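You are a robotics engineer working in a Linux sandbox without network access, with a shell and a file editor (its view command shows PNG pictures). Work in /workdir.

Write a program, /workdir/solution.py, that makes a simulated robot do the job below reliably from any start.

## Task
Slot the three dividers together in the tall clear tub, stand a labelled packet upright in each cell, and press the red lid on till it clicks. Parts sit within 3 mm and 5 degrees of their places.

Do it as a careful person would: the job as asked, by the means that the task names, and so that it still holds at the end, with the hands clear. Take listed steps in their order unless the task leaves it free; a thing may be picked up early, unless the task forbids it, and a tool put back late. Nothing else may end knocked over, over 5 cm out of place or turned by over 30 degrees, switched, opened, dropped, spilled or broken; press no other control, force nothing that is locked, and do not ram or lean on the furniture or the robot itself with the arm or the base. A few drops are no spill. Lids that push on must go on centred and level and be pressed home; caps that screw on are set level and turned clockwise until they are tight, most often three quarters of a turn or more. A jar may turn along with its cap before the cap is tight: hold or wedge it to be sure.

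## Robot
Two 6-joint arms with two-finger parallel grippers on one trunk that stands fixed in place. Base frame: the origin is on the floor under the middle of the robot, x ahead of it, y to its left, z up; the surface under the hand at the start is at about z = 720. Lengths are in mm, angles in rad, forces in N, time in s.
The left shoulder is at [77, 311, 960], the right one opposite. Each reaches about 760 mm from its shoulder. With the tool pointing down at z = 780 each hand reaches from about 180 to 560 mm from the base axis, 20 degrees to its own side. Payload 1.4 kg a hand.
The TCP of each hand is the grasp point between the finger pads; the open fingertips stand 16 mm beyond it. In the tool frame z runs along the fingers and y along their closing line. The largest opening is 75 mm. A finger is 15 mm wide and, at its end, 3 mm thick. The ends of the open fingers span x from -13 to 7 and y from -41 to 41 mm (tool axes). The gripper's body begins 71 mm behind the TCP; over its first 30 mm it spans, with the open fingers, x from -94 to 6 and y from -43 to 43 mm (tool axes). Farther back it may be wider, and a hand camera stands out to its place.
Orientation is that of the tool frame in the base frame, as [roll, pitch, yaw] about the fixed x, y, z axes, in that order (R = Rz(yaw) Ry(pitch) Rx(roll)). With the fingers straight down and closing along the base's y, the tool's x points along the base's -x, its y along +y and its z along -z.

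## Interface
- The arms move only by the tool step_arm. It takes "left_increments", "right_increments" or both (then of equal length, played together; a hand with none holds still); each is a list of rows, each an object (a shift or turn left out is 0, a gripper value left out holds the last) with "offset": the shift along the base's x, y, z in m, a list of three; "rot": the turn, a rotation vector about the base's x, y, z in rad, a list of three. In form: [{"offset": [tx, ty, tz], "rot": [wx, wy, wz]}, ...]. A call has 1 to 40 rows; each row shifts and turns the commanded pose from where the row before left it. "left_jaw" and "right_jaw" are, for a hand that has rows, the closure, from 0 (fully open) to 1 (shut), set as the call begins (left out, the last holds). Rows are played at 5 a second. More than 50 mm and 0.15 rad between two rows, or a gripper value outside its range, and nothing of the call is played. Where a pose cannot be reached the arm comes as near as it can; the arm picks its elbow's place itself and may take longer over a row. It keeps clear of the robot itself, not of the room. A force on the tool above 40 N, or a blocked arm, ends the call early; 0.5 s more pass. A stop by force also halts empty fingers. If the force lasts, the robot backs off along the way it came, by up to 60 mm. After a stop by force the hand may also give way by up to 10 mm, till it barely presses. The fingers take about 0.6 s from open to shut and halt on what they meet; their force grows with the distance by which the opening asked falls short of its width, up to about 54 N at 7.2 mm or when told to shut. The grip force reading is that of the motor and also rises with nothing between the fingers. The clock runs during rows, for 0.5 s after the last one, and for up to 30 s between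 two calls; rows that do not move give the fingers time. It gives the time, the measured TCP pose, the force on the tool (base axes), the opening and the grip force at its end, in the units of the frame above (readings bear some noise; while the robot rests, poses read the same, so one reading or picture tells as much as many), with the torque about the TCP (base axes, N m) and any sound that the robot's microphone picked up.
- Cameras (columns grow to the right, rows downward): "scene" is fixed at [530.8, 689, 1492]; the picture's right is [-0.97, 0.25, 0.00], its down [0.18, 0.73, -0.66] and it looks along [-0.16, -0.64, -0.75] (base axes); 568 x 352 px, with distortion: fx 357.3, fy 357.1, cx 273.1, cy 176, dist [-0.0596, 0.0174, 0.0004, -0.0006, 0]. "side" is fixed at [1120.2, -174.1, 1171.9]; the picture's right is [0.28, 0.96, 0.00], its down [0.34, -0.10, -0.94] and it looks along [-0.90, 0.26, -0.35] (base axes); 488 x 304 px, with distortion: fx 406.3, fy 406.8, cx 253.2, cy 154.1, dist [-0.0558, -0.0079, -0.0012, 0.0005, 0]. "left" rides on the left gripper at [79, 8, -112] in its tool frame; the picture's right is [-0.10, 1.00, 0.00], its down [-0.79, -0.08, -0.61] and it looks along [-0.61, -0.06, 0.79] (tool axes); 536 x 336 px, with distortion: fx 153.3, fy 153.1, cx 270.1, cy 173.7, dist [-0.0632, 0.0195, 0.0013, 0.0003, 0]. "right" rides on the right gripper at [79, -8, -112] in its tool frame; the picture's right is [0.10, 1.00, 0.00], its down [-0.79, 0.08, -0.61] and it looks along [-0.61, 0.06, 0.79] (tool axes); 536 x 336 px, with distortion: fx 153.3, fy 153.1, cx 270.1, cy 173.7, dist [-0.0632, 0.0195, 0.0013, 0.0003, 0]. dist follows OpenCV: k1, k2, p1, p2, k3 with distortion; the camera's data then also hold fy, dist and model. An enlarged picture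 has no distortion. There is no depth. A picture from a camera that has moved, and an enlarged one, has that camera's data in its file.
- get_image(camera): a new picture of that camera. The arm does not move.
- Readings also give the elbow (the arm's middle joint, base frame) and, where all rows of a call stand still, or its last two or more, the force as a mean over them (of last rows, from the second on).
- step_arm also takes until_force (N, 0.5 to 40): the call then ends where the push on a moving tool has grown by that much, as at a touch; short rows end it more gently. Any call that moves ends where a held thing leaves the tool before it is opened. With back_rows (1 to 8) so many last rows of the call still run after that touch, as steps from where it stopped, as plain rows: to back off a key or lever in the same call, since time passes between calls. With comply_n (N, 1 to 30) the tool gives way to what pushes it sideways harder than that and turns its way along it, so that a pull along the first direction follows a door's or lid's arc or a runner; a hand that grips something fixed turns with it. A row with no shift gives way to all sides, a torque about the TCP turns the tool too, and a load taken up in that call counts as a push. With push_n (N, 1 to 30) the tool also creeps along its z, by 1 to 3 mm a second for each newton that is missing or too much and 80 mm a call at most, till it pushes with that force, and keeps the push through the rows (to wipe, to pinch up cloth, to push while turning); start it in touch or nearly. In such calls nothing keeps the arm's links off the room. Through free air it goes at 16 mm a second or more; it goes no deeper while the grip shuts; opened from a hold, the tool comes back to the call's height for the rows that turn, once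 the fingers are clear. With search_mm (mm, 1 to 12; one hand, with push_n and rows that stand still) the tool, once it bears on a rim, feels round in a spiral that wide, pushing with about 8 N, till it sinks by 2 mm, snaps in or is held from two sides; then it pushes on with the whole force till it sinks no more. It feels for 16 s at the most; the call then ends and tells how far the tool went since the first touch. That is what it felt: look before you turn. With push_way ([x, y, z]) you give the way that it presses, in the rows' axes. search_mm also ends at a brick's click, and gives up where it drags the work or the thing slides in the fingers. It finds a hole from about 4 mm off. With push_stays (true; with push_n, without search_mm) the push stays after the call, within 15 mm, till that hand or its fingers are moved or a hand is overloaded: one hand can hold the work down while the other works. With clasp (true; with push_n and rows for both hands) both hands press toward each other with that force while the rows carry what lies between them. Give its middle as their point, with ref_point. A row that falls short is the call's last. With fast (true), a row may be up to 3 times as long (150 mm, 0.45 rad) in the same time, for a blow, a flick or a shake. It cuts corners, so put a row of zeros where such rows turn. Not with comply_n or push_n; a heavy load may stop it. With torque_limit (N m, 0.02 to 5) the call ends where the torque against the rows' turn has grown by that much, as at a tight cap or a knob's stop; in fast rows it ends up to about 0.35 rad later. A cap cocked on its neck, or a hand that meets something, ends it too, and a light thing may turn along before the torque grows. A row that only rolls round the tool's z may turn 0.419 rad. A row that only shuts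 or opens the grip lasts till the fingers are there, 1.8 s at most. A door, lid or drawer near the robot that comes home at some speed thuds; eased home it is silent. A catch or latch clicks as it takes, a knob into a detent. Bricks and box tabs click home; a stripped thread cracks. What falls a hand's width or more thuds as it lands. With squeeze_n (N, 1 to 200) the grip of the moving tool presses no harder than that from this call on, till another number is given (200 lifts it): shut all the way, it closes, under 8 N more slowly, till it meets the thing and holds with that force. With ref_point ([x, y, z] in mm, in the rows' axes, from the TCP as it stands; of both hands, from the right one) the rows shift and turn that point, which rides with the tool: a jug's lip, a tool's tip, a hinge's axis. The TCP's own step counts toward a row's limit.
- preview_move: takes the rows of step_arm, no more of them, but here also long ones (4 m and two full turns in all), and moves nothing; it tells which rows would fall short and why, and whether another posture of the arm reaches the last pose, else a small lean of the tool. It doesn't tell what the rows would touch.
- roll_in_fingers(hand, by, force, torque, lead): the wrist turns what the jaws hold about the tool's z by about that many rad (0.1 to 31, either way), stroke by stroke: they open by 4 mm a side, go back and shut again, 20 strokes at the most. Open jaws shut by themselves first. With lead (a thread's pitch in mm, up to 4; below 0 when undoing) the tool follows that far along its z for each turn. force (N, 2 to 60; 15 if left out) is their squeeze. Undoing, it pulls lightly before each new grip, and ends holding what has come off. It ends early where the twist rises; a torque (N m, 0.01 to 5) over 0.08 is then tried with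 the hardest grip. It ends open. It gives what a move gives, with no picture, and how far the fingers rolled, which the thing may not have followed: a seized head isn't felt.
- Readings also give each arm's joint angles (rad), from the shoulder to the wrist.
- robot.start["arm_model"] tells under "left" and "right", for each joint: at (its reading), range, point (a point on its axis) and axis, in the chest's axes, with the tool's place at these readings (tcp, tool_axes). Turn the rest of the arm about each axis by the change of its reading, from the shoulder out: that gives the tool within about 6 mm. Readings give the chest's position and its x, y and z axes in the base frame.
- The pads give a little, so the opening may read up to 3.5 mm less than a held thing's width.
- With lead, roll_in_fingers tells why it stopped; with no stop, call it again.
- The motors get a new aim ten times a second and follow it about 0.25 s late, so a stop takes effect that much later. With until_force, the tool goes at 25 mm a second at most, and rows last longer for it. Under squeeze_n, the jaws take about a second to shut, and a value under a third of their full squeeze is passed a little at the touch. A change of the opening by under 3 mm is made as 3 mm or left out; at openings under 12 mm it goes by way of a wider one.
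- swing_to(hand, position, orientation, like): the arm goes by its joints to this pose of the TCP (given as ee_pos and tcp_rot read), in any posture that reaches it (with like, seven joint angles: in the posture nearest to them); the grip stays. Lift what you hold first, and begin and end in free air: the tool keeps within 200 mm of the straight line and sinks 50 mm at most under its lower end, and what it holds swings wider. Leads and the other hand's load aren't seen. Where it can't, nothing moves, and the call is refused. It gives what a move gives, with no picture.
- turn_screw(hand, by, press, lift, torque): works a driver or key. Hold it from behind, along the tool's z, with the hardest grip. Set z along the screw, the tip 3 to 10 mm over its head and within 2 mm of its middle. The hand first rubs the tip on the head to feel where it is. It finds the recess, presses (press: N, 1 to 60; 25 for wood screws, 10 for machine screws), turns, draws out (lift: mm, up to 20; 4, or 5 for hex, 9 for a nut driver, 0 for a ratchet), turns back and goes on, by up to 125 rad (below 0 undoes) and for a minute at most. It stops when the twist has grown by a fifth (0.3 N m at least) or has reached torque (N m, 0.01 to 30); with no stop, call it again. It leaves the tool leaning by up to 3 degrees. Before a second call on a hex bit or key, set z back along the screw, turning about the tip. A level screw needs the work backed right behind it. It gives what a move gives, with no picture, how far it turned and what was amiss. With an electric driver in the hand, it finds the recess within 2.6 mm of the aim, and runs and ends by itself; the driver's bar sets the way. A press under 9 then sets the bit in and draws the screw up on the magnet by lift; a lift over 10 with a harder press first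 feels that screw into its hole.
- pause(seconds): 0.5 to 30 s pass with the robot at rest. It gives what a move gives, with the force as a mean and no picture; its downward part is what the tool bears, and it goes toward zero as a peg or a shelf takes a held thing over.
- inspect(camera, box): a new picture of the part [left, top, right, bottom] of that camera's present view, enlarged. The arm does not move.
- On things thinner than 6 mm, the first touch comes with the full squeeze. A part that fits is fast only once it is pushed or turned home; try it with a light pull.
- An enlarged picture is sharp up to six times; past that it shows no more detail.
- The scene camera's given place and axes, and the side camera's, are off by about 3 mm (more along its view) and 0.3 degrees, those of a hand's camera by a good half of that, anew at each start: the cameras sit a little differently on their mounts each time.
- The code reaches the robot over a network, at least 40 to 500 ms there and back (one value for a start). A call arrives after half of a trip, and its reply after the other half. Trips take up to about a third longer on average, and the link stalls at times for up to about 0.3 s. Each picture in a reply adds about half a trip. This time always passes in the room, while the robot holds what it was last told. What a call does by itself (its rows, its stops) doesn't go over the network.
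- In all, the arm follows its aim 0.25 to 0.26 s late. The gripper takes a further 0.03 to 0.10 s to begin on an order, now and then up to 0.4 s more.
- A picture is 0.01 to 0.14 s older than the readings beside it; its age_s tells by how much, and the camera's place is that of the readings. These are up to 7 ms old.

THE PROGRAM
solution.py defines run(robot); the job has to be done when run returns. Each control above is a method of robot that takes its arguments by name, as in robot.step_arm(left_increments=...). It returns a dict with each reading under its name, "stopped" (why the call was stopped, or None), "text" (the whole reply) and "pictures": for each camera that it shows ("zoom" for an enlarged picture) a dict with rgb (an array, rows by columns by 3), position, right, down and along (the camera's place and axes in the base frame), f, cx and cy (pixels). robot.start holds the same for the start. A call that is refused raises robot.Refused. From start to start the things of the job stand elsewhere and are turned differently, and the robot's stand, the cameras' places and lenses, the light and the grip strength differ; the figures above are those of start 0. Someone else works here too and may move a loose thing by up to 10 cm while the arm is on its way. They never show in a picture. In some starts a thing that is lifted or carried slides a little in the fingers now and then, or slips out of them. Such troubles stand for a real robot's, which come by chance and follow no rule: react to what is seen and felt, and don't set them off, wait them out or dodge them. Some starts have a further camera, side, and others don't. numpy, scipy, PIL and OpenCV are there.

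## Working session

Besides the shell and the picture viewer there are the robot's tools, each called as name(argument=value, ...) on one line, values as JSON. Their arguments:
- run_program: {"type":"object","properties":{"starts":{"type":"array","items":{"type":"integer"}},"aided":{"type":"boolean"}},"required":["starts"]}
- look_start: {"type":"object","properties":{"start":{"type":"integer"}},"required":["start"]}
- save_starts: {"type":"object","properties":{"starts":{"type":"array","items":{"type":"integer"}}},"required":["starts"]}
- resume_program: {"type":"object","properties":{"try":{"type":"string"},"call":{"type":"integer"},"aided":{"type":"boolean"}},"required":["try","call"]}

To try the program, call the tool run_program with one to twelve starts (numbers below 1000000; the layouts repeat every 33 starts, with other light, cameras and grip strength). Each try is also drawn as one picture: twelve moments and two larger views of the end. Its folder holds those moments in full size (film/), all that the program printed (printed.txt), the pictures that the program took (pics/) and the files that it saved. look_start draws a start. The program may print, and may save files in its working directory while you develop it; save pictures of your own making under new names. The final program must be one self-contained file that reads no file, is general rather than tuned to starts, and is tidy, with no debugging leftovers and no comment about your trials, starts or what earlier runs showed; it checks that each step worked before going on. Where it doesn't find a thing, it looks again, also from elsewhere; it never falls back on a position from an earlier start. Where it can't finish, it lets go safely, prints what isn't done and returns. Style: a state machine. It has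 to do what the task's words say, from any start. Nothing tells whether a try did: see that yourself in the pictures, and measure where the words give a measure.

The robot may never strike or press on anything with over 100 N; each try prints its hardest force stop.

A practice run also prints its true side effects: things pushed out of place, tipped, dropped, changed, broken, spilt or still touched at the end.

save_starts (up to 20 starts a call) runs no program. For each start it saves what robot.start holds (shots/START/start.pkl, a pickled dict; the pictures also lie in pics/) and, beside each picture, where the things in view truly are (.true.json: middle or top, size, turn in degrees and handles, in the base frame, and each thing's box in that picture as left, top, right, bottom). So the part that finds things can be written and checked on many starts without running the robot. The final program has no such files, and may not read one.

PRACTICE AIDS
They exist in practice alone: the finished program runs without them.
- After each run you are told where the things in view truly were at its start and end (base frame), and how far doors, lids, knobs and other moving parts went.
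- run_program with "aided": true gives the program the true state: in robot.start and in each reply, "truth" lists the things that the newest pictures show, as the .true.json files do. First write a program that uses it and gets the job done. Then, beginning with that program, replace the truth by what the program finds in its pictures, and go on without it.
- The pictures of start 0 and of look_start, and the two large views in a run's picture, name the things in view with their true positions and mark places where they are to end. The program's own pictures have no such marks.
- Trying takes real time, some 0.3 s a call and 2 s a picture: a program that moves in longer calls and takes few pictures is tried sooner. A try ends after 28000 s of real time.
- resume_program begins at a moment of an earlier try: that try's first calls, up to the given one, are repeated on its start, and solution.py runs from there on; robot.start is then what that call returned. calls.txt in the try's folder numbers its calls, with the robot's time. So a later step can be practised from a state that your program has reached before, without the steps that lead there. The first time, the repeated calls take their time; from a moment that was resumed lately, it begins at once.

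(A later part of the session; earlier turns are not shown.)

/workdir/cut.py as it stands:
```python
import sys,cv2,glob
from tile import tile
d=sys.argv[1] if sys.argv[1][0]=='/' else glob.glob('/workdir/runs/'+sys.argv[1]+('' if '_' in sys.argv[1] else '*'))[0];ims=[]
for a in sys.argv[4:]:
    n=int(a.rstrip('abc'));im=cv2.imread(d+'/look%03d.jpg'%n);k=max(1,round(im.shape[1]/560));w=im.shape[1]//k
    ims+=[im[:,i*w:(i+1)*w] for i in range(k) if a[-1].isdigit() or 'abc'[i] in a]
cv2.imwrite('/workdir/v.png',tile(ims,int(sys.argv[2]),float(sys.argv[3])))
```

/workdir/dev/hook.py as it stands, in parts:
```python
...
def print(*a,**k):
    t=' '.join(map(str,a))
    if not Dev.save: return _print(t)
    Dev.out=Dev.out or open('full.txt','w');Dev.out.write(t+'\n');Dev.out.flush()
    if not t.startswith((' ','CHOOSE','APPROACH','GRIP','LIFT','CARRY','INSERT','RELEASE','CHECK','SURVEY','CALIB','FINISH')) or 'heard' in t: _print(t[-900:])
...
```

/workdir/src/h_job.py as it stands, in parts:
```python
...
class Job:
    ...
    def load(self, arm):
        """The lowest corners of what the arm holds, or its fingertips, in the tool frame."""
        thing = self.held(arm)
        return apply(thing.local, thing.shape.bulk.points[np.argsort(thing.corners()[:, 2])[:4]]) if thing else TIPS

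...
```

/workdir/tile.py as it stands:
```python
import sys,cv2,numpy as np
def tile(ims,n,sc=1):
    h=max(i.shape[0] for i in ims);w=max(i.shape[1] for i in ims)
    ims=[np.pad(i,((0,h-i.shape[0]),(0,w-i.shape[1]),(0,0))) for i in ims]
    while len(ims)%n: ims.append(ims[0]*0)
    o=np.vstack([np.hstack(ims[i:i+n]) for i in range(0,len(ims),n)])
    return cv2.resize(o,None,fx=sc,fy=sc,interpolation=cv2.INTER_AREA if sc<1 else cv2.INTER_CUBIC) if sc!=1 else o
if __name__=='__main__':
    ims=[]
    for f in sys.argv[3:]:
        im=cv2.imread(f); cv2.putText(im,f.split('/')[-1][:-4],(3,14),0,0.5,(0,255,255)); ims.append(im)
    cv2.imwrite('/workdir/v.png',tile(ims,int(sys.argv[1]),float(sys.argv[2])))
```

```bash
cd /workdir && cat > mv.py <<'E'
import sys,pickle,numpy as np
np.set_printoptions(precision=3,suppress=True,linewidth=220)
m=pickle.load(open('runs/%s/moves.pkl'%sys.argv[1],'rb'))
for side,q0,aims,q,F,Tq,c in m:
    if int(sys.argv[2])<=c<=int(sys.argv[3]):
        print(c,side[0],len(aims),'q',q,'dq',((q-q0)*1e3).round().astype(int),'aim-q0',((aims[-1]-q0)*1e3).round().astype(int),'aim-q',((aims[-1]-q)*1e3).round().astype(int),F)
E
python3 mv.py 017_start19 435 503; python3 - <<'E'
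import pickle,numpy as np
s=pickle.load(open('/workdir/shots/19/start.pkl','rb'));print(np.array(s['arm_model']['right']['range']).T)
E
```

```text
436 r 40 q [ 0.227  0.936  0.668  1.391  1.418 -1.663] dq [  614   600  -994   436  -301 -2311] aim-q0 [  615   609  -994   461  -316 -2331] aim-q [  1   8   0  24 -15 -20] [-10.9, -3.1, -3.7]
440 r 4 q [ 0.227  0.933  0.656  1.389  1.419 -1.663] dq [  0  -3 -13  -2   1   0] aim-q0 [ -2  -1  -4  31 -14  -3] aim-q [ -2   2   9  33 -15  -3] [-10.1, -2.4, -3.6]
441 r 4 q [ 0.227  0.944  0.674  1.4    1.414 -1.663] dq [ 0 11 18 10 -5  0] aim-q0 [ -2  -1  25  39 -18  -3] aim-q [ -2 -11   6  28 -13  -3] [4.6, 0.8, 0.8]
442 r 4 q [ 0.225  0.94   0.652  1.4    1.417 -1.663] dq [ -2  -4 -22   0   2  -1] aim-q0 [ -2 -33  -5  32  10  -3] aim-q [  0 -29  17  32   7  -2] [8.5, 0.7, 0.9]
443 r 4 q [ 0.225  0.936  0.66   1.397  1.415 -1.664] dq [ 0 -4  8 -2 -1  0] aim-q0 [-2 -4 13 49 -3 -3] aim-q [-2  0  4 51 -1 -2] [-8.8, -0.7, -3.9]
444 r 4 q [ 0.225  0.936  0.658  1.397  1.415 -1.664] dq [ 0  0 -2  0 -1  0] aim-q0 [-2 -4 11 52 -3 -2] aim-q [-1 -4 13 52 -2 -2] [-8.8, -1.5, -3.8]
448 r 4 q [ 0.227  0.94   0.646  1.401  1.415 -1.653] dq [  2   4 -11   4   0  11] aim-q0 [-2 -4 15 61 -3 13] aim-q [-3 -8 26 57 -3  2] [3.9, 0.4, 0.4]
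449 r 4 q [ 0.226  0.936  0.651  1.394  1.414 -1.66 ] dq [ 0 -4  4 -6 -1 -8] aim-q0 [ -2  -4  24  68  -3 -21] aim-q [ -1   0  20  74  -2 -13] [-5.7, -1.0, -1.8]
450 r 4 q [ 0.221  0.938  0.645  1.399  1.414 -1.66 ] dq [-5  3 -6  4  1  1] aim-q0 [-15  -4  31  74  -3  -4] aim-q [-10  -6  37  70  -3  -5] [-3.3, -0.6, -1.2]
451 r 4 q [ 0.222  0.937  0.649  1.397  1.414 -1.66 ] dq [ 0 -1  4 -2 -1  0] aim-q0 [-2 -4 38 78 -3 -4] aim-q [-3 -3 34 80 -2 -4] [-2.5, -0.7, -1.2]
452 r 4 q [ 0.223  0.941  0.643  1.4    1.414 -1.659] dq [ 1  3 -5  4  0  0] aim-q0 [-2 -3 41 85 -3 -4] aim-q [-3 -7 46 81 -3 -4] [-1.0, 0.2, -0.2]
456 r 4 q [ 0.209  0.941  0.653  1.4    1.393 -1.66 ] dq [-14   0  10   0 -21  -1] aim-q0 [-22  -3  45  91 -37  -4] aim-q [ -8  -3  35  91 -15  -4] [-2.4, 0.1, -0.2]
457 r 4 q [ 0.211  0.934  0.663  1.393  1.388 -1.665] dq [ 2 -6 10 -6 -5 -5] aim-q0 [ -2  -3  14  97 -19 -23] aim-q [ -4   3   5 103 -14 -18] [-13.3, -1.9, -5.9]
458 r 4 q [ 0.213  0.943  0.657  1.401  1.389 -1.665] dq [ 2  8 -6  8  1  0] aim-q0 [ -1  -3  35 100   9  -6] aim-q [ -4 -11  41  92   8  -6] [0.5, 0.1, 0.2]
459 r 4 q [ 0.215  0.937  0.651  1.4    1.389 -1.665] dq [ 1 -5 -6 -1  0 -1] aim-q0 [ -1 -28  17 102  -3  -6] aim-q [ -3 -23  23 102  -3  -5] [-7.6, -1.4, -5.2]
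460 r 4 q [ 0.215  0.944  0.671  1.403  1.389 -1.665] dq [ 0  6 21  3  0  0] aim-q0 [ -1  -2  46 105   9  -6] aim-q [ -1  -8  25 102  10  -6] [-6.3, -1.3, -3.5]
464 r 16 q [ 0.208  1.009  0.654  1.394  1.384 -1.672] dq [ -6  65 -17 -10  -5  -7] aim-q0 [-16  23  42   8 -19 -22] aim-q [-10 -42  59  17 -15 -15] [6.3, 2.9, 0.6]
465 r 4 q [ 0.211  1.004  0.644  1.392  1.386 -1.669] dq [  3  -5 -11  -2   2   3] aim-q0 [ -1 -26  10  89  -2   7] aim-q [ -5 -21  21  91  -4   3] [-0.1, 0.4, -2.0]
466 r 4 q [ 0.213  1.01   0.662  1.394  1.385 -1.67 ] dq [ 2  6 18  3 -1 -1] aim-q0 [-1 -1 41 92 -2 -6] aim-q [-3 -7 23 89 -1 -5] [1.4, 0.2, -0.5]
467 r 4 q [ 0.215  1.001  0.657  1.389  1.391 -1.669] dq [ 1 -8 -5 -6  6  1] aim-q0 [ -1 -29   7  58  11  -5] aim-q [ -3 -21  12  63   5  -6] [-6.3, -1.1, -3.0]
468 r 4 q [ 0.215  1.025  0.629  1.385  1.388 -1.669] dq [  0  23 -28  -4  -3   0] aim-q0 [ -1  23   7  94 -17  -5] aim-q [ -2  -1  34  98 -14  -6] [-3.1, -0.9, -0.9]
469 r 4 q [ 0.215  1.02   0.628  1.385  1.389 -1.669] dq [ 0 -5 -1  0  1 -1] aim-q0 [ -1 -31   6 118  -3  -5] aim-q [ -1 -26   7 118  -4  -4] [-5.2, -2.4, -4.9]
473 r 4 q [ 0.215  1.018  0.61   1.379  1.387 -1.669] dq [  0  -2 -18  -6  -2   0] aim-q0 [ -1  -6   6 117 -16  -5] aim-q [ -1  -4  24 122 -15  -5] [-8.0, -1.6, -3.4]
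474 r 4 q [ 0.216  1.031  0.611  1.384  1.388 -1.669] dq [ 1 13  1  5  1  0] aim-q0 [ -1  -5  38 129  -4  -5] aim-q [ -2 -18  37 125  -4  -5] [-2.7, 0.6, -2.6]
475 r 4 q [ 0.216  1.025  0.582  1.381  1.389 -1.663] dq [  0  -6 -28  -3   1   6] aim-q0 [ -1 -31  10 138  -4   6] aim-q [ -1 -24  38 142  -5   0] [2.5, 0.1, -1.9]
476 r 4 q [ 0.216  1.031  0.605  1.384  1.388 -1.664] dq [ 0  7 23  3 -1  0] aim-q0 [ -1  -5  58 141  -4  -7] aim-q [ -1 -11  35 138  -2  -7] [0.5, -0.5, -1.1]
477 r 4 q [ 0.216  1.023  0.606  1.374  1.388 -1.663] dq [  0  -8   2 -10   0   0] aim-q0 [ -1  -4  12 145  -3  -7] aim-q [ -1   4  10 155  -3  -7] [-10.1, -1.6, -4.9]
481 r 4 q [ 0.225  1.03   0.596  1.377  1.388 -1.709] dq [  9   7 -10   3  -1 -46] aim-q0 [ 13  -4  43  75  -3 -62] aim-q [  5 -11  53  72  -3 -16] [-4.2, -0.3, -1.6]
482 r 4 q [ 0.224  1.029  0.608  1.37   1.393 -1.709] dq [-1 -1 12 -7  6  1] aim-q0 [ -2  -4  44 110  12   5] aim-q [  0  -3  32 117   6   4] [-13.7, -1.7, -4.8]
483 r 4 q [ 0.225  1.043  0.582  1.369  1.391 -1.709] dq [  1  14 -26  -1  -3   0] aim-q0 [ -2  -4  13 118 -16  -6] aim-q [ -3 -18  39 120 -13  -6] [-6.9, -1.7, -3.5]
484 r 4 q [ 0.225  1.046  0.569  1.368  1.393 -1.71 ] dq [  0   2 -13  -1   2  -1] aim-q0 [ -2  -3  12 137   8  -5] aim-q [ -1  -6  25 138   6  -3] [-0.4, -0.8, -1.5]
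485 r 4 q [ 0.225  1.056  0.571  1.37   1.392 -1.705] dq [ 0 10  2  3 -1  4] aim-q0 [ -2  -3  35 148  -4   6] aim-q [ -2 -14  33 145  -3   2] [2.2, 0.4, -1.2]
489 r 4 q [ 0.213  1.042  0.566  1.358  1.393 -1.728] dq [-12 -14  -5 -12   1 -22] aim-q0 [-21 -34  12 136  -4 -39] aim-q [ -9 -20  17 148  -4 -17] [-9.9, -0.8, -5.5]
490 r 4 q [ 0.215  1.057  0.589  1.371  1.393 -1.726] dq [ 2 15 23 13  0  1] aim-q0 [ -2  -2  42 145  -3  -7] aim-q [ -4 -17  19 132  -4  -8] [1.3, -0.1, -2.9]
491 r 4 q [ 0.215  1.046  0.573  1.362  1.395 -1.727] dq [  0 -11 -16  -9   2   0] aim-q0 [ -2 -42   6 128   8  -6] aim-q [ -2 -31  22 137   6  -6] [-7.3, -1.6, -5.6]
492 r 4 q [ 0.216  1.048  0.539  1.353  1.393 -1.726] dq [  1   1 -34 -10  -3   0] aim-q0 [ -2  -6   6 149  -4  -6] aim-q [ -2  -7  40 158  -1  -6] [-6.8, -0.1, -3.8]
493 r 4 q [ 0.218  1.057  0.567  1.362  1.394 -1.727] dq [ 2 10 28  9  2 -1] aim-q0 [ -2  -5  52 162   9  -6] aim-q [ -3 -15  23 153   7  -5] [-2.9, 0.4, -2.8]
497 r 23 q [ 0.22   1.165  0.638  1.273  1.393 -1.765] dq [  2 108  71 -89  -1 -38] aim-q0 [  -2   97  103 -108  -19  -51] aim-q [ -4 -11  31 -19 -17 -13] [-10.0, -2.1, -2.3]
498 r 4 q [ 0.22   1.165  0.579  1.3    1.395 -1.763] dq [  1  -1 -59  27   2   2] aim-q0 [ -1  -4 -22   8 -14  -5] aim-q [ -2  -3  37 -19 -16  -7] [-9.9, -1.0, -1.1]
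499 r 4 q [ 0.221  1.203  0.566  1.315  1.393 -1.763] dq [  1  38 -14  15  -2   0] aim-q0 [ -1  43   7   3 -17  -5] aim-q [ -2   5  21 -12 -15  -5] [-10.0, -2.1, 0.7]
500 r 4 q [ 0.221  1.206  0.511  1.303  1.395 -1.764] dq [  0   3 -55 -13   1  -1] aim-q0 [ -1  -7 -18  -6  -4  -4] aim-q [ -1 -11  37   6  -5  -3] [-10.6, -2.3, -1.2]
501 r 4 q [ 0.222  1.246  0.483  1.295  1.395 -1.759] dq [  0  40 -28  -8   0   5] aim-q0 [-1 24 38 50 -4 10] aim-q [ -1 -17  65  57  -4   5] [-4.8, -2.1, 0.3]
503 r 13 q [ 0.22   0.928  0.683  1.288  1.403 -1.758] dq [   0 -304  201   34    4    1] aim-q0 [   0 -320  191   56   12   -3] aim-q [ -1 -16 -10  22   8  -3] [6.1, 1.3, 0.0]
[[-2.58309 -1.53589  0.       0.03491 -1.53589  0.03491 -2.05949]
 [ 3.01942  2.05949  0.       3.05433  1.53589  3.10669  2.05949]]
```

```bash
cd /workdir && python3 mv.py 017_start17 165 233; rm -f v.png; python3 cut.py 017_start17 3 0.9 40 41 45
```

```text
166 r 10 q [0.379 0.845 0.994 0.974 1.682 0.406] dq [-345    5    4  -74 -111 -373] aim-q0 [-344   12   22  -87 -121 -383] aim-q [  2   8  18 -13 -10 -10] [1.1, 0.4, 0.8]
170 r 4 q [0.396 0.841 0.985 0.99  1.682 0.406] dq [17 -4 -9 16  0  0] aim-q0 [ 27 -28  -5  16   1   0] aim-q [ 10 -24   4   0   1   0] [-4.1, -3.1, -2.9]
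174 r 15 q [0.396 0.845 1.096 0.873 1.682 0.406] dq [   0    4  110 -116    0    1] aim-q0 [   3   14  111 -117    1    0] aim-q [ 3 10  1 -1  1  0] [-2.1, -0.8, 0.9]
175 r 4 q [0.396 0.843 1.093 0.875 1.683 0.407] dq [ 0 -2 -3  2  0  1] aim-q0 [  2 -36  -5  10   1   0] aim-q [  2 -33  -3   8   0  -1] [-3.4, -2.0, -2.7]
176 r 4 q [0.396 0.842 1.09  0.884 1.682 0.406] dq [ 0 -1 -3  8 -1 -1] aim-q0 [  2 -38  -5  12   1   0] aim-q [  2 -37  -2   4   1   1] [-2.5, -1.4, -4.2]
177 r 4 q [0.396 0.842 1.083 0.885 1.683 0.407] dq [ 0  0 -7  1  1  0] aim-q0 [  2 -41  -5  -3   1   0] aim-q [  2 -40   2  -4   0   0] [1.5, 0.5, -2.4]
181 r 28 q [0.391 0.853 1.183 0.64  1.693 0.394] dq [  -5   11  100 -244   11  -13] aim-q0 [ -11  113  176 -278  -11  -11] aim-q [ -6 101  76 -33 -21   1] [-4.4, -0.9, 19.9]
185 r 9 q [0.387 0.82  1.022 0.83  1.695 0.392] dq [  -5  -33 -161  190    2   -2] aim-q0 [  -8  -68 -181  203    0  -11] aim-q [ -4 -35 -20  13  -2  -9] [-2.7, -0.1, -3.6]
189 r 7 q [0.414 0.771 1.185 0.661 1.754 0.374] dq [  27  -48  163 -169   59  -18] aim-q0 [  37  -87  181 -184   73  -28] aim-q [ 10 -39  18 -15  14 -10] [9.3, 3.5, 0.1]
193 r 4 q [0.412 0.771 1.18  0.657 1.75  0.369] dq [-1  0 -5 -4 -4 -4] aim-q0 [  1 -38  -4  -3 -17 -18] aim-q [  3 -37   0   1 -13 -14] [-1.1, -0.7, -3.1]
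197 r 14 q [0.415 0.785 1.213 0.586 1.756 0.361] dq [  3  14  33 -72   6  -8] aim-q0 [ 13  31  64 -79  13 -17] aim-q [10 17 31 -8  7 -9] [0.9, -0.3, 4.7]
198 r 4 q [0.414 0.784 1.214 0.585 1.753 0.363] dq [-1  0  1 -1 -3  2] aim-q0 [  1  18  31  11 -18  12] aim-q [  3  19  29  13 -15  10] [0.7, 0.2, 4.5]
199 r 4 q [0.412 0.785 1.215 0.582 1.752 0.363] dq [-2  0  1 -2 -1  0] aim-q0 [  1  21  35  16 -18  11] aim-q [  3  21  35  18 -17  11] [-0.7, 0.1, 4.8]
200 r 4 q [0.412 0.786 1.213 0.584 1.752 0.363] dq [ 0  1 -2  2  0  0] aim-q0 [  1  23  41  22 -21   0] aim-q [  2  22  43  21 -20   0] [0.0, 0.2, 5.2]
201 r 4 q [0.412 0.785 1.215 0.583 1.752 0.362] dq [ 0  0  1 -2 -1 -1] aim-q0 [  1  23  48  24 -23   0] aim-q [  1  24  47  25 -23   0] [0.8, 0.4, 5.1]
202 r 4 q [0.414 0.786 1.224 0.556 1.759 0.365] dq [  2   0  10 -27   7   3] aim-q0 [  1  25  53  30 -25  13] aim-q [ -1  25  43  57 -32  10] [1.3, 0.7, 6.0]
206 r 4 q [0.415 0.786 1.221 0.564 1.756 0.367] dq [ 1  0 -3  9 -3  2] aim-q0 [  1  34  17  70 -39   0] aim-q [  0  34  19  62 -36  -2] [-6.8, -2.9, 5.0]
207 r 4 q [0.414 0.791 1.205 0.591 1.751 0.367] dq [ -1   6 -16  26  -5   0] aim-q0 [  1  42  16  70 -41   0] aim-q [  2  36  33  44 -36   0] [-8.3, -4.8, 4.7]
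208 r 4 q [0.414 0.791 1.205 0.59  1.75  0.367] dq [ 0  0  0 -1 -1  0] aim-q0 [  1  41  50  51 -37   0] aim-q [  1  40  49  52 -36   0] [-0.1, 0.3, 7.6]
209 r 4 q [0.414 0.792 1.206 0.587 1.749 0.366] dq [ 0  1  1 -3 -1 -1] aim-q0 [  1  45  55  58 -38   0] aim-q [  2  44  55  61 -37   0] [3.1, 1.7, 9.3]
210 r 4 q [0.414 0.792 1.215 0.565 1.752 0.367] dq [  1   0   9 -22   3   1] aim-q0 [  1  48  60  66 -38   0] aim-q [  0  48  51  88 -42  -1] [0.4, -0.4, 9.0]
214 r 4 q [0.413 0.792 1.214 0.566 1.751 0.36 ] dq [-1  1 -1  1 -1 -7] aim-q0 [  1  54  24  96 -49 -14] aim-q [  2  54  25  95 -48  -7] [-2.1, -1.2, 8.0]
215 r 4 q [0.414 0.792 1.215 0.565 1.751 0.367] dq [ 1  0  1 -1  0  7] aim-q0 [  1  60  24 101 -53  15] aim-q [  0  60  22 102 -53   8] [-5.0, -2.3, 7.5]
216 r 4 q [0.415 0.793 1.208 0.579 1.747 0.363] dq [ 1  1 -7 14 -4 -4] aim-q0 [  1  65  23 106 -58 -13] aim-q [  0  64  30  92 -53  -9] [-3.6, -1.2, 8.0]
217 r 4 q [0.412 0.794 1.203 0.589 1.744 0.365] dq [-3  1 -5 10 -3  2] aim-q0 [  1  71  22 103 -55   0] aim-q [  4  70  28  93 -51  -1] [-5.1, -3.1, 7.5]
218 r 4 q [0.412 0.796 1.203 0.586 1.743 0.365] dq [ 0  2  0 -2  0  0] aim-q0 [  1  74  53  96 -52   0] aim-q [  1  72  52  98 -51   0] [1.1, -0.6, 12.6]
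222 r 4 q [0.411 0.798 1.203 0.585 1.741 0.358] dq [ 0  2  0 -1 -2 -7] aim-q0 [  1  80  53 106 -56 -15] aim-q [  1  79  54 107 -54  -8] [-3.1, -1.4, 12.0]
223 r 4 q [0.413 0.802 1.197 0.587 1.742 0.358] dq [ 2  4 -6  2  1  1] aim-q0 [  1  84  56 112 -57   1] aim-q [ -1  80  62 110 -57   0] [-1.9, -1.2, 11.0]
224 r 4 q [0.412 0.819 1.198 0.585 1.737 0.358] dq [-1 17  2 -2 -5 -1] aim-q0 [  1  82  67 115 -58   1] aim-q [  2  65  66 117 -53   2] [-1.0, -0.6, 11.6]
225 r 4 q [0.411 0.804 1.198 0.634 1.723 0.358] dq [ -2 -15  -1  49 -14   0] aim-q0 [  1 -14  70 120 -31   1] aim-q [  3   1  71  71 -17   1] [4.5, 2.7, 6.7]
226 r 4 q [0.41  0.82  1.191 0.606 1.736 0.358] dq [  0  16  -7 -29  13   1] aim-q0 [ 1 75 35 13  6  1] aim-q [ 1 60 43 42 -8  0] [-8.2, -3.6, 9.0]
230 r 28 q [0.368 1.144 0.563 1.009 1.644 0.353] dq [ -42  324 -628  403  -92   -6] aim-q0 [ -40  475 -498  442 -147   -1] aim-q [  2 151 130  38 -55   5] [-6.8, -2.6, 25.5]
```

View /workdir/v.png

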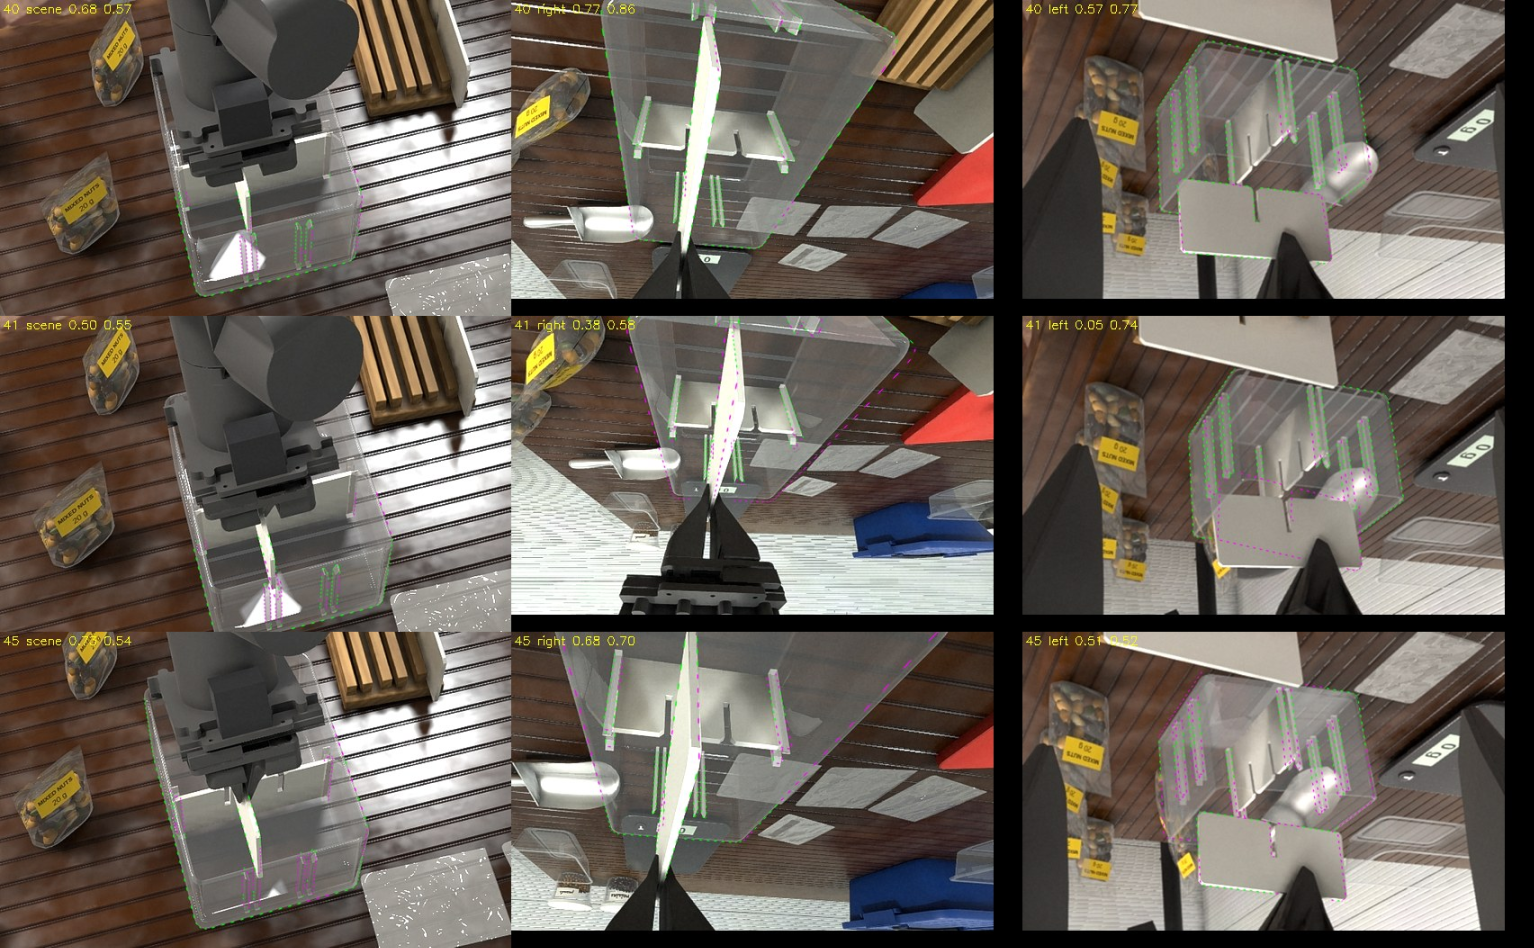

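```bash
cd /workdir && python3 - <<'E'
import pickle,glob,numpy as np
np.set_printoptions(precision=3,suppress=True,linewidth=220)
R=[]
for f in sorted(glob.glob('runs/01[2-7]*/moves.pkl')):
    for side,q0,aims,q,F,Tq,c in pickle.load(open(f,'rb')):
        R.append((f[5:-10],c,side,q,aims[-1]))
Q=np.array([r[3] for r in R]);A=np.array([r[4] for r in R])
print(Q.min(0),Q.max(0))
for r in R:
    if r[4][3]>1.36 and not (r[0]=='017_start19' and r[1]>436): print(r[0],r[1],r[2][0],r[3],((r[4]-r[3])*1e3).round())
E
```

```text
[-0.514 -0.249  0.483 -0.469  0.846 -1.765] [1.557 1.301 2.548 1.487 2.269 1.977]
012_start2 2 r [-0.447 -0.168  1.811  1.439  1.056 -1.477] [ -9. -10.  11.  12. -20. -14.]
012_start2 4 l [-0.44  -0.162  1.803  1.425  1.056 -1.476] [  6. -18.  20.   7. -20. -14.]
012_start2 52 r [-0.457 -0.136  1.785  1.452  1.035 -1.436] [ -9.  -9.   5.  15. -19. -11.]
012_start2 67 l [-0.387 -0.115  1.773  1.47   1.09  -1.437] [-11. -17.  17.   7. -19. -14.]
012_start2 165 r [-0.461 -0.137  1.781  1.457  1.031 -1.451] [ -3.  -9.   7.  13. -18.  -3.]
012_start2 210 l [-0.386 -0.125  1.782  1.461  1.086 -1.433] [ -7. -13.  10.  15. -13. -14.]
012_start2 510 r [-0.463 -0.131  1.78   1.461  1.023 -1.451] [ -5. -13.  11.   8.  11.  -7.]
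012_start3 2 r [-0.44  -0.168  1.813  1.435  1.053 -1.471] [-16. -11.  10.  15. -17. -20.]
012_start3 4 l [-0.449 -0.166  1.811  1.439  1.052 -1.472] [ -7. -13.  11.  12. -16. -18.]
012_start3 52 r [-0.448 -0.214  1.834  1.428  1.101 -1.492] [ -3. -14.  14.  11. -13.  -7.]
012_start3 67 l [-0.462 -0.186  1.82   1.444  1.065 -1.474] [ -1.  -5.   6.  12. -12.  -5.]
012_start3 530 r [-0.431 -0.233  1.841  1.43   1.104 -1.47 ] [-25.   1.   1.  22. -16. -29.]
012_start8 2 r [-0.438 -0.17   1.81   1.443  1.054 -1.478] [  4.  -8.  11.   8. -17. -12.]
012_start8 4 l [-0.452 -0.158  1.804  1.444  1.053 -1.478] [ -4. -21.  18.   7. -16. -12.]
012_start8 52 r [-0.485 -0.199  1.81   1.418  1.049 -1.501] [-10.  -7.  15.  10. -17. -15.]
012_start8 66 l [-0.461 -0.168  1.803  1.435  1.054 -1.363] [ -8. -10. -15.   9. -15. -14.]
016_start0 2 r [-0.445 -0.168  1.808  1.442  1.055 -1.479] [-11. -10.  14.   8. -19. -12.]
016_start0 4 l [-0.449 -0.158  1.8    1.45   1.049 -1.488] [ 14. -21.  22.   1. -13.  -2.]
016_start0 52 r [-0.473 -0.183  1.813  1.443  1.066 -1.461] [ -8. -14.  21.   5. -15. -11.]
016_start0 66 l [-0.428 -0.164  1.81   1.444  1.037 -1.51 ] [ -6. -15.  13.   9. -11.  -8.]
016_start0 185 l [-0.436 -0.169  1.81   1.45   1.044 -1.517] [  0. -12.  13.   4. -15.  -2.]
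016_start0 450 r [-0.473 -0.197  1.827  1.429  1.065 -1.462] [ -7.  -7.  12.  11. -13.  -9.]
016_start0 489 l [-0.436 -0.167  1.808  1.452  1.042 -1.518] [ -0. -14.  11.   7. -11.  -1.]
016_start0 505 r [-0.471 -0.194  1.824  1.43   1.07  -1.457] [ -9. -12.  15.  11. -18. -13.]
016_start1 2 r [-0.444 -0.166  1.815  1.439  1.054 -1.473] [-13. -13. -20.  12. -17. -18.]
016_start1 5 l [-0.449 -0.169  1.808  1.447  1.055 -1.477] [ -7. -10.  14.   4. -18. -14.]
016_start1 52 r [-0.459 -0.206  1.841  1.42   1.063 -1.472] [-12. -13. -18.  13. -14. -19.]
016_start1 67 l [-0.442 -0.189  1.831  1.435  1.073 -1.548] [ -6. -12.   4.   2. -14.  -8.]
016_start1 526 r [-0.453 -0.216  1.847  1.419  1.066 -1.464] [-21.  -4. -29.  24. -14.  -9.]
016_start10 2 r [-0.449 -0.166  1.812  1.434  1.054 -1.478] [ -7. -13.  10.  -1. -18. -13.]
016_start10 4 l [-0.449 -0.166  1.807  1.442  1.054 -1.479] [ -7. -13.  15.   9. -18. -11.]
016_start10 52 r [-0.447 -0.138  1.794  1.45   1.089 -1.475] [ -9. -13.  14.  14. -18. -15.]
016_start10 66 l [-0.417 -0.182  1.82   1.417  1.047 -1.439] [-11.  -9.   9.  13. -16.  -9.]
016_start10 147 l [-0.422 -0.177  1.818  1.422  1.049 -1.442] [ -9. -14.  10.  12. -18.  -8.]
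016_start10 187 r [-0.44  -0.14   1.789  1.459  1.089 -1.471] [ -8. -13.  14.   5. -15. -11.]
016_start10 232 l [-0.419 -0.183  1.823  1.41   1.05  -1.434] [-13. -13.   6.  20. -19. -16.]
016_start10 313 r [-0.442 -0.14   1.787  1.461  1.089 -1.477] [-10.  -9.  10.  13. -15. -11.]
016_start10 406 l [-0.421 -0.172  1.812  1.421  1.047 -1.443] [ -9. -22.  20.   8. -18.  -9.]
016_start10 502 r [-0.449 -0.136  1.778  1.47   1.08  -1.487] [ -3. -14.  22.  -1.  12.  -7.]
016_start10 552 l [-0.422 -0.171  1.818  1.418  1.051 -1.441] [ -9. -21.  15.  13. -21.  -7.]
016_start5 2 r [-0.445 -0.168  1.812  1.436  1.054 -1.474] [-11. -10.  10.  14. -18. -16.]
016_start5 4 l [-0.446 -0.164  1.806  1.442  1.053 -1.476] [-10. -15.  16.   9. -16. -14.]
016_start5 52 r [-0.46  -0.166  1.811  1.433  1.061 -1.508] [ -4. -17.  16.  12. -14. -10.]
016_start5 67 l [-0.467 -0.157  1.785  1.454  1.019 -1.436] [-12. -15.  14.  12. -19. -13.]
016_start5 187 l [-0.47  -0.159  1.782  1.462  1.022 -1.437] [-10. -16.  16.   9. -17. -13.]
016_start5 265 r [-0.456 -0.162  1.806  1.438  1.065 -1.507] [ -3. -23.  21.   4. -17.  -6.]
016_start5 316 l [-0.462 -0.156  1.788  1.455  1.023 -1.43 ] [-17. -17.  17.  12. -20. -24.]
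016_start5 470 r [-0.456 -0.167  1.812  1.458  1.059 -1.508] [ -5. -17.  18.  10. -18.  -6.]
016_start5 509 l [-0.468 -0.161  1.792  1.453  1.024 -1.433] [-13. -14.  13.  12. -21. -18.]
016_start5 522 r [-0.457 -0.169  1.815  1.431  1.064 -1.507] [ -4. -18.  16.  10. -16.  -7.]
016_start6 2 r [-0.445 -0.165  1.812  1.442  1.054 -1.485] [ 10. -15.  10.  -9. -17.  -6.]
016_start6 4 l [-0.449 -0.169  1.813  1.443  1.048 -1.483] [ -6. -10.   9.   7. -11.  -7.]
016_start6 44 r [-0.105  0.82   0.926  1.365  1.004 -0.182] [ -4.  22. -17.   7. -15.  12.]
016_start6 52 r [-0.405 -0.141  1.792  1.443  1.072 -1.451] [-11. -10.   9.  14. -15. -15.]
016_start6 66 l [-0.475 -0.159  1.798  1.435  1.01  -1.502] [ -4. -17. -11.  10. -12.  -6.]
016_start6 522 r [-0.398 -0.143  1.805  1.427  1.074 -1.442] [-16. -18.   2.  29. -17. -20.]
016_start6 572 l [-0.475 -0.157  1.796  1.439  1.012 -1.505] [ -7. -14.  16.   9. -13. -10.]
016_start6 686 r [-0.403 -0.147  1.817  1.425  1.07  -1.443] [-13. -15.   2.  31. -13. -20.]
016_start7 2 r [-0.448 -0.17   1.811  1.437  1.055 -1.477] [ -8.  -9.  11.  14. -18. -14.]
016_start7 4 l [-0.449 -0.163  1.805  1.442  1.049 -1.48 ] [ -7. -16.  18.   8. -13. -10.]
016_start7 51 r [-0.438 -0.133  1.791  1.451  1.069 -1.463] [ -8. -13. -18.  13. -18. -15.]
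016_start7 66 l [-0.423 -0.178  1.817  1.428  1.065 -1.491] [ -9. -11.  11.  16. -15. -13.]
016_start7 438 r [-0.437 -0.126  1.781  1.452  1.068 -1.468] [ -8. -21.  17.  13. -17.  -9.]
016_start7 481 l [-0.424 -0.164  1.808  1.43   1.057 -1.496] [ -8. -19.  13.  16.  12. -11.]
016_start7 493 r [-0.435 -0.129  1.784  1.449  1.072 -1.468] [ -9. -17.  13.  16. -19.  -8.]
016_start8 2 r [-0.438 -0.17   1.81   1.443  1.054 -1.478] [  4.  -8.  11.   8. -17. -12.]
016_start8 4 l [-0.452 -0.158  1.804  1.444  1.053 -1.478] [ -4. -21.  18.   7. -16. -12.]
016_start8 52 r [-0.483 -0.193  1.808  1.421  1.049 -1.503] [-11. -13.  18.   8. -16. -14.]
016_start8 66 l [-0.456 -0.166  1.803  1.431  1.058 -1.354] [-12. -13. -13.  12. -18. -21.]
016_start8 495 r [-0.475 -0.207  1.821  1.396  1.049 -1.502] [-18.  -6.  16.   5. -17. -21.]
016_start8 560 l [-0.461 -0.175  1.815  1.435  1.058 -1.364] [-10. -10.   9.  13. -17. -19.]
016_start8 627 r [-0.468 -0.211  1.828  1.406  1.051 -1.491] [-25.  -1.  12.   9. -19. -27.]
016_start9 2 r [-0.443 -0.163  1.815  1.442  1.051 -1.485] [  9. -17.   8.   9. -15.  -6.]
016_start9 4 l [-0.449 -0.164  1.806  1.439  1.051 -1.476] [ -7. -15.  16.  12. -15. -14.]
016_start9 44 r [-0.077  0.834  0.898  1.382  1.004 -0.103] [ -4.  19.  -9.   6. -15.  10.]
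016_start9 52 r [-0.452 -0.136  1.789  1.478  1.08  -1.408] [ -9. -15.  14.   8. -13.  -8.]
016_start9 66 l [-0.418 -0.149  1.798  1.456  1.054 -1.447] [ -9. -11. -19.  15. -11. -14.]
016_start9 80 r [ 0.347  0.685  1.127  1.37   1.242 -1.412] [ -5.   4. -24.   8.  -0.  -8.]
016_start9 450 r [ 0.016  0.929  0.756  1.401  1.161 -1.277] [ -6.  -5. -50.  34. -15.  -2.]
016_start9 481 r [-0.458 -0.142  1.8    1.472  1.085 -1.416] [ -0. -15.   6.  11. -18.   1.]
016_start9 518 l [-0.425 -0.143  1.794  1.457  1.052 -1.456] [ -4. -11.  13.  11. -10.  -8.]
016_start9 566 r [-0.455 -0.15   1.809  1.465  1.082 -1.413] [ -4.  -8.  -2.  18. -16.  -3.]
017_start11 2 r [-0.444 -0.168  1.811  1.435  1.058 -1.472] [-13. -11.  11.  16. -21. -18.]
017_start11 4 l [-0.447 -0.166  1.807  1.435  1.052 -1.475] [ -8. -13.  15.  -3. -16. -15.]
017_start11 44 r [ 0.112  0.877  0.826  1.454  0.98  -0.216] [ -3.  24. -18.   8. -18.  12.]
017_start11 52 r [-0.436 -0.113  1.77   1.487  1.056 -1.491] [ -4. -13.  13.   5. -15.  -5.]
017_start11 66 l [-0.435 -0.168  1.805  1.452  1.036 -1.441] [ -7. -13.  10.  11. -16. -11.]
017_start11 108 l [-0.434 -0.17   1.796  1.454  1.04  -1.434] [ -8. -13.  18.   7. -17. -17.]
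017_start11 152 r [-0.424 -0.115  1.774  1.482  1.056 -1.477] [-12. -13.  15.   6. -16. -13.]
017_start11 199 l [-0.435 -0.175  1.8    1.454  1.026 -1.443] [ -9.  -9.  14.   9.  11. -16.]
017_start11 456 r [-0.417 -0.124  1.794  1.46   1.058 -1.473] [-20. -11.   2.  21. -16. -17.]
017_start11 522 l [-0.45  -0.175  1.807  1.467  1.026 -1.461] [ 5. -4.  6.  2. 14.  1.]
017_start11 536 r [-0.416 -0.115  1.784  1.464  1.061 -1.471] [-21. -16.  12.  22. -19. -20.]
017_start12 2 r [-0.441 -0.166  1.812  1.438  1.048 -1.477] [  7. -13.  10.  -6. -12. -14.]
017_start12 4 l [-0.443 -0.166  1.806  1.446  1.049 -1.48 ] [  9. -13.  16.   5. -13. -10.]
017_start12 52 r [-0.453 -0.18   1.818  1.419  1.075 -1.532] [-13.  -2.  -5.  16. -19. -20.]
017_start12 66 l [-0.461 -0.197  1.789  1.412  1.044 -1.485] [ -6. -14.  10.  13. -14.  -9.]
017_start12 109 r [-0.451 -0.185  1.811  1.414  1.077 -1.538] [ -9.  -2.   4.  12. -17. -15.]
017_start12 239 l [-0.457 -0.198  1.82   1.4    1.046 -1.478] [ -7. -14.   8.  21. -14. -13.]
017_start12 288 r [-0.448 -0.179  1.809  1.416  1.075 -1.532] [ -7. -11.  13.  11. -14. -11.]
017_start12 333 l [-0.463 -0.193  1.824  1.404  1.042 -1.481] [ -3. -20.  16.  14. -11. -11.]
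017_start12 378 r [-0.449 -0.182  1.806  1.419  1.077 -1.532] [ -7. -12.  19.   4. -17. -12.]
017_start12 485 l [-0.456 -0.191  1.816  1.402  1.052 -1.472] [ -9. -25.  32.   4. -14. -18.]
017_start12 532 r [-0.447 -0.171  1.813  1.411  1.079 -1.532] [ -9. -20.  14.  13. -18. -15.]
017_start12 584 l [-0.452 -0.191  1.805  1.41   1.051 -1.468] [-12. -25.  32.   7. -18. -22.]
017_start13 2 r [-0.448 -0.166  1.808  1.44   1.051 -1.475] [ -8. -13.  14.  11. -15. -15.]
017_start13 4 l [-0.443 -0.164  1.811  1.443  1.051 -1.482] [  9. -15.  11.   7. -14.  -9.]
017_start13 44 r [ 0.01   0.826  0.915  1.393  0.995 -0.191] [ -4.  17. -14.   8. -17.   8.]
017_start13 52 r [-0.428 -0.134  1.787  1.473  1.064 -1.47 ] [-12. -15.  13.  10. -16. -14.]
017_start13 66 l [-0.461 -0.242  1.833  1.395  1.07  -1.478] [ -8. -11.  -4.  10. -13. -11.]
017_start13 197 l [-0.464 -0.249  1.854  1.383  1.062 -1.492] [ -8. -17.  14.  13. -13.  -8.]
017_start13 388 r [ 0.357  0.928  0.719  1.373  1.319 -1.203] [  2.  37. -48.  25. -12.  -7.]
017_start13 392 r [ 0.347  0.93   0.715  1.375  1.319 -1.202] [ -9.   4. -26.  -1.  -1.   1.]
017_start13 396 r [ 0.344  1.012  0.688  1.374  1.312 -1.196] [ -8.  23. -30.   3.  -6.   6.]
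017_start13 398 r [ 0.347  1.012  0.672  1.367  1.314 -1.203] [ -2.   2. -15.  -1.   1.  13.]
017_start13 399 r [ 0.347  1.006  0.697  1.362  1.317 -1.199] [ -2.   9. -10.   4.  10.  11.]
017_start13 400 r [ 0.348  1.008  0.693  1.36   1.315 -1.2  ] [ -1.   2. -26.   1.   1.  -8.]
017_start13 475 r [-0.426 -0.148  1.804  1.463  1.054 -1.475] [ -7.  -8.   4.   8. -12.  -4.]
017_start13 530 l [-0.468 -0.239  1.852  1.395  1.061 -1.501] [-14. -16.  15.  13.   9. -12.]
017_start13 544 r [-0.424 -0.148  1.802  1.464  1.063 -1.468] [-10. -11.   8.   8. -16.  -8.]
017_start14 2 r [-0.45  -0.171  1.81   1.438  1.052 -1.477] [ -6.  -8.  12.  -6. -16. -14.]
017_start14 4 l [-0.449 -0.169  1.817  1.444  1.054 -1.475] [ -7. -10.   6.   7. -18. -15.]
017_start14 52 r [-0.424 -0.154  1.805  1.452  1.045 -1.502] [-10. -12.  16.  12. -19. -18.]
017_start14 66 l [-0.497 -0.24   1.845  1.405  1.079 -1.564] [ -5. -13. -10.   6. -15.  -3.]
017_start14 481 r [-0.402 -0.167  1.824  1.436  1.039 -1.482] [-26.  -6.   7.  19. -17. -32.]
017_start14 523 l [-0.514 -0.232  1.845  1.417  1.07  -1.582] [  1.  -8.  12.   0. -14.  -2.]
017_start14 652 r [-0.402 -0.171  1.829  1.429  1.048 -1.478] [-26.  -3.   4.  24. -21. -33.]
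017_start15 2 r [-0.436 -0.167  1.81   1.437  1.056 -1.471] [  1. -12.  13.  -5. -20. -19.]
017_start15 4 l [-0.436 -0.165  1.809  1.441  1.053 -1.473] [  2. -14.  13.  10. -17. -17.]
017_start15 52 r [-0.463 -0.161  1.808  1.452  1.023 -1.522] [ -7. -11.  12.   9. -16. -10.]
017_start15 66 l [-0.453 -0.165  1.798  1.451  1.045 -1.448] [-12. -12.  14.  10. -14. -12.]
017_start15 165 l [-0.433 -0.171  1.812  1.435  1.054 -1.425] [-27. -16.  12.  16. -22. -30.]
017_start15 504 r [-0.463 -0.171  1.829  1.441  1.019 -1.522] [ -3.  -3. -14.  23. -13.  -8.]
017_start15 562 l [-0.435 -0.183  1.816  1.443  1.052 -1.429] [-26.  -7.  11.   8. -18. -29.]
017_start15 573 r [-0.461 -0.171  1.834  1.431  1.025 -1.517] [ -5.   0. -16.  29. -16. -11.]
017_start16 2 r [-0.445 -0.163  1.798  1.449  1.052 -1.48 ] [ 11. -16.  24.   2. -15. -10.]
017_start16 4 l [-0.447 -0.171  1.807  1.442  1.054 -1.474] [ -9.  -8.  14.   9. -18. -16.]
017_start16 52 r [-0.449 -0.184  1.819  1.429  1.071 -1.502] [ -4. -10.  11.  15. -13.  -9.]
017_start16 67 l [-0.407 -0.134  1.782  1.471  1.084 -1.423] [-17.  -6. -17.  15. -16. -21.]
017_start16 330 r [ 0.218  0.815  0.922  1.346  1.332 -1.422] [  6.  24. -36.  22.   9.   9.]
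017_start16 378 r [-0.108  0.836  0.916  1.347  2.019  1.465] [ -4.  32. -71.  48.   4.  -6.]
017_start16 415 r [-0.45  -0.182  1.819  1.431  1.063 -1.509] [ -6. -13.  11.  13. -17.  -4.]
017_start16 462 l [-0.424 -0.136  1.796  1.465  1.068 -1.446] [ -4. -12.   4.  16.  16.  -6.]
017_start16 520 r [-0.452 -0.18   1.821  1.433  1.065 -1.511] [ -5. -17.  11.  15. -17.  -1.]
017_start17 2 r [-0.448 -0.163  1.8    1.445  1.053 -1.477] [ -8. -17.  22.   6. -17. -13.]
017_start17 4 l [-0.452 -0.164  1.806  1.447  1.053 -1.482] [ -5. -15.  16.   4. -16.  -9.]
017_start17 52 r [-0.463 -0.158  1.789  1.453  1.049 -1.476] [ -8. -18.  18.   8. -17. -10.]
017_start17 66 l [-0.471 -0.18   1.807  1.438  1.008 -1.499] [-10.  -8. -17.  14. -15. -17.]
017_start18 2 r [-0.449 -0.171  1.813  1.44   1.054 -1.478] [ -7.  -8.   9.  -9. -18. -13.]
017_start18 4 l [-0.436 -0.161  1.8    1.445  1.048 -1.478] [  1. -18.  23.   6. -12. -12.]
017_start18 52 r [-0.465 -0.156  1.804  1.429  1.031 -1.491] [-12. -16.  14.  18. -20. -19.]
017_start18 66 l [-0.397 -0.157  1.798  1.439  1.079 -1.529] [ -9. -15.  15.   9. -15. -10.]
017_start18 110 l [-0.404 -0.165  1.799  1.444  1.079 -1.532] [ -5.  -4.  10.   4. -14. -10.]
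017_start18 457 r [-0.457 -0.171  1.835  1.415  1.022 -1.487] [-19. -11. -12.  43. -15. -28.]
017_start18 502 l [-0.396 -0.174  1.801  1.44   1.069 -1.531] [-12.  -8.  11.  10.  12. -16.]
017_start18 517 r [-0.462 -0.181  1.842  1.407  1.025 -1.489] [-15.  -9. -18.  45. -13. -25.]
017_start19 2 r [-0.449 -0.166  1.814  1.442  1.053 -1.475] [ -7. -13. -18.   9. -16. -16.]
017_start19 4 l [-0.447 -0.162  1.803  1.445  1.053 -1.474] [-10. -17.  19.   6. -16. -17.]
017_start19 52 r [-0.449 -0.214  1.834  1.401  1.074 -1.564] [ -6. -14.  12.  14. -14. -11.]
017_start19 66 l [-0.449 -0.164  1.813  1.436  1.04  -1.551] [ -6. -12. -22.  11. -14.  -8.]
017_start19 370 r [-0.098  0.94   0.691  1.36   1.848  1.317] [ -3. -23.  -7.   9.  14.  -4.]
017_start19 436 r [ 0.227  0.936  0.668  1.391  1.418 -1.663] [  1.   8.  -0.  24. -15. -20.]
017_start20 2 r [-0.447 -0.162  1.806  1.441  1.051 -1.482] [ -9. -17.  16.  10. -15.  -8.]
017_start20 4 l [-0.442 -0.166  1.803  1.444  1.052 -1.478] [  8. -13.  19.   7. -16. -13.]
017_start20 52 r [-0.485 -0.218  1.838  1.403  1.046 -1.574] [ -5. -15.  12.  10. -17.  -8.]
017_start20 67 l [-0.447 -0.201  1.827  1.408  1.072 -1.505] [-10. -13.  13.  14. -17. -14.]
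017_start20 188 l [-0.44  -0.215  1.838  1.412  1.072 -1.497] [-14.   1.  -3.  18. -15. -22.]
017_start20 454 r [-0.476 -0.224  1.834  1.4    1.042 -1.56 ] [-12. -21.  23.   3. -14. -13.]
017_start20 500 l [-0.445 -0.216  1.833  1.414  1.073 -1.504] [-18.   4.  -6.  24. -19. -23.]
017_start20 511 r [-0.478 -0.216  1.827  1.41   1.042 -1.565] [-11. -25.  29.  -0. -14. -10.]
017_start22 2 r [-0.443 -0.167  1.812  1.431  1.054 -1.472] [-13. -12.  11.  20. -18. -18.]
017_start22 4 l [-0.44  -0.171  1.817  1.432  1.049 -1.477] [  5.  -8.   5.  18. -13. -13.]
017_start22 51 r [-0.438 -0.11   1.778  1.456  1.065 -1.449] [-12. -13. -19.  15. -17. -17.]
017_start22 66 l [-0.445 -0.16   1.794  1.44   1.021 -1.463] [ -8. -15.  17.   8. -18.  -7.]
017_start22 190 l [-0.44  -0.157  1.794  1.43   1.021 -1.456] [ -8. -22.  16.  16. -13. -11.]
017_start22 463 r [-0.443 -0.118  1.789  1.458  1.065 -1.459] [  1. -12. -27.  11. -17.   4.]
017_start22 506 l [-0.442 -0.155  1.792  1.428  1.02  -1.454] [ -7. -25.  17.  23. -12. -12.]
017_start22 519 r [-0.435 -0.113  1.78   1.456  1.068 -1.454] [ -7. -15.   9.  12. -17.  -1.]
017_start23 2 r [-0.436 -0.162  1.808  1.441  1.054 -1.472] [  1. -18.  15.  -9. -17. -19.]
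017_start23 4 l [-0.453 -0.169  1.811  1.441  1.049 -1.483] [ -3. -11.  11.   9. -12.  -8.]
017_start23 52 r [-0.471 -0.229  1.835  1.393  1.049 -1.593] [ -6. -11.  16.  11. -17. -14.]
017_start23 66 l [-0.454 -0.151  1.802  1.444  1.04  -1.434] [ -4. -11. -23.  15. -15.  -8.]
017_start23 549 r [-0.487 -0.229  1.842  1.403  1.038 -1.617] [  8. -11.   2.  10.  -7.   8.]
017_start23 585 l [-0.455 -0.153  1.789  1.451  1.045 -1.424] [ -4. -11.  18.   7. -16. -18.]
017_start23 644 r [-0.484 -0.228  1.845  1.403  1.041 -1.618] [  6. -13.   4.   4. -10.   6.]
```

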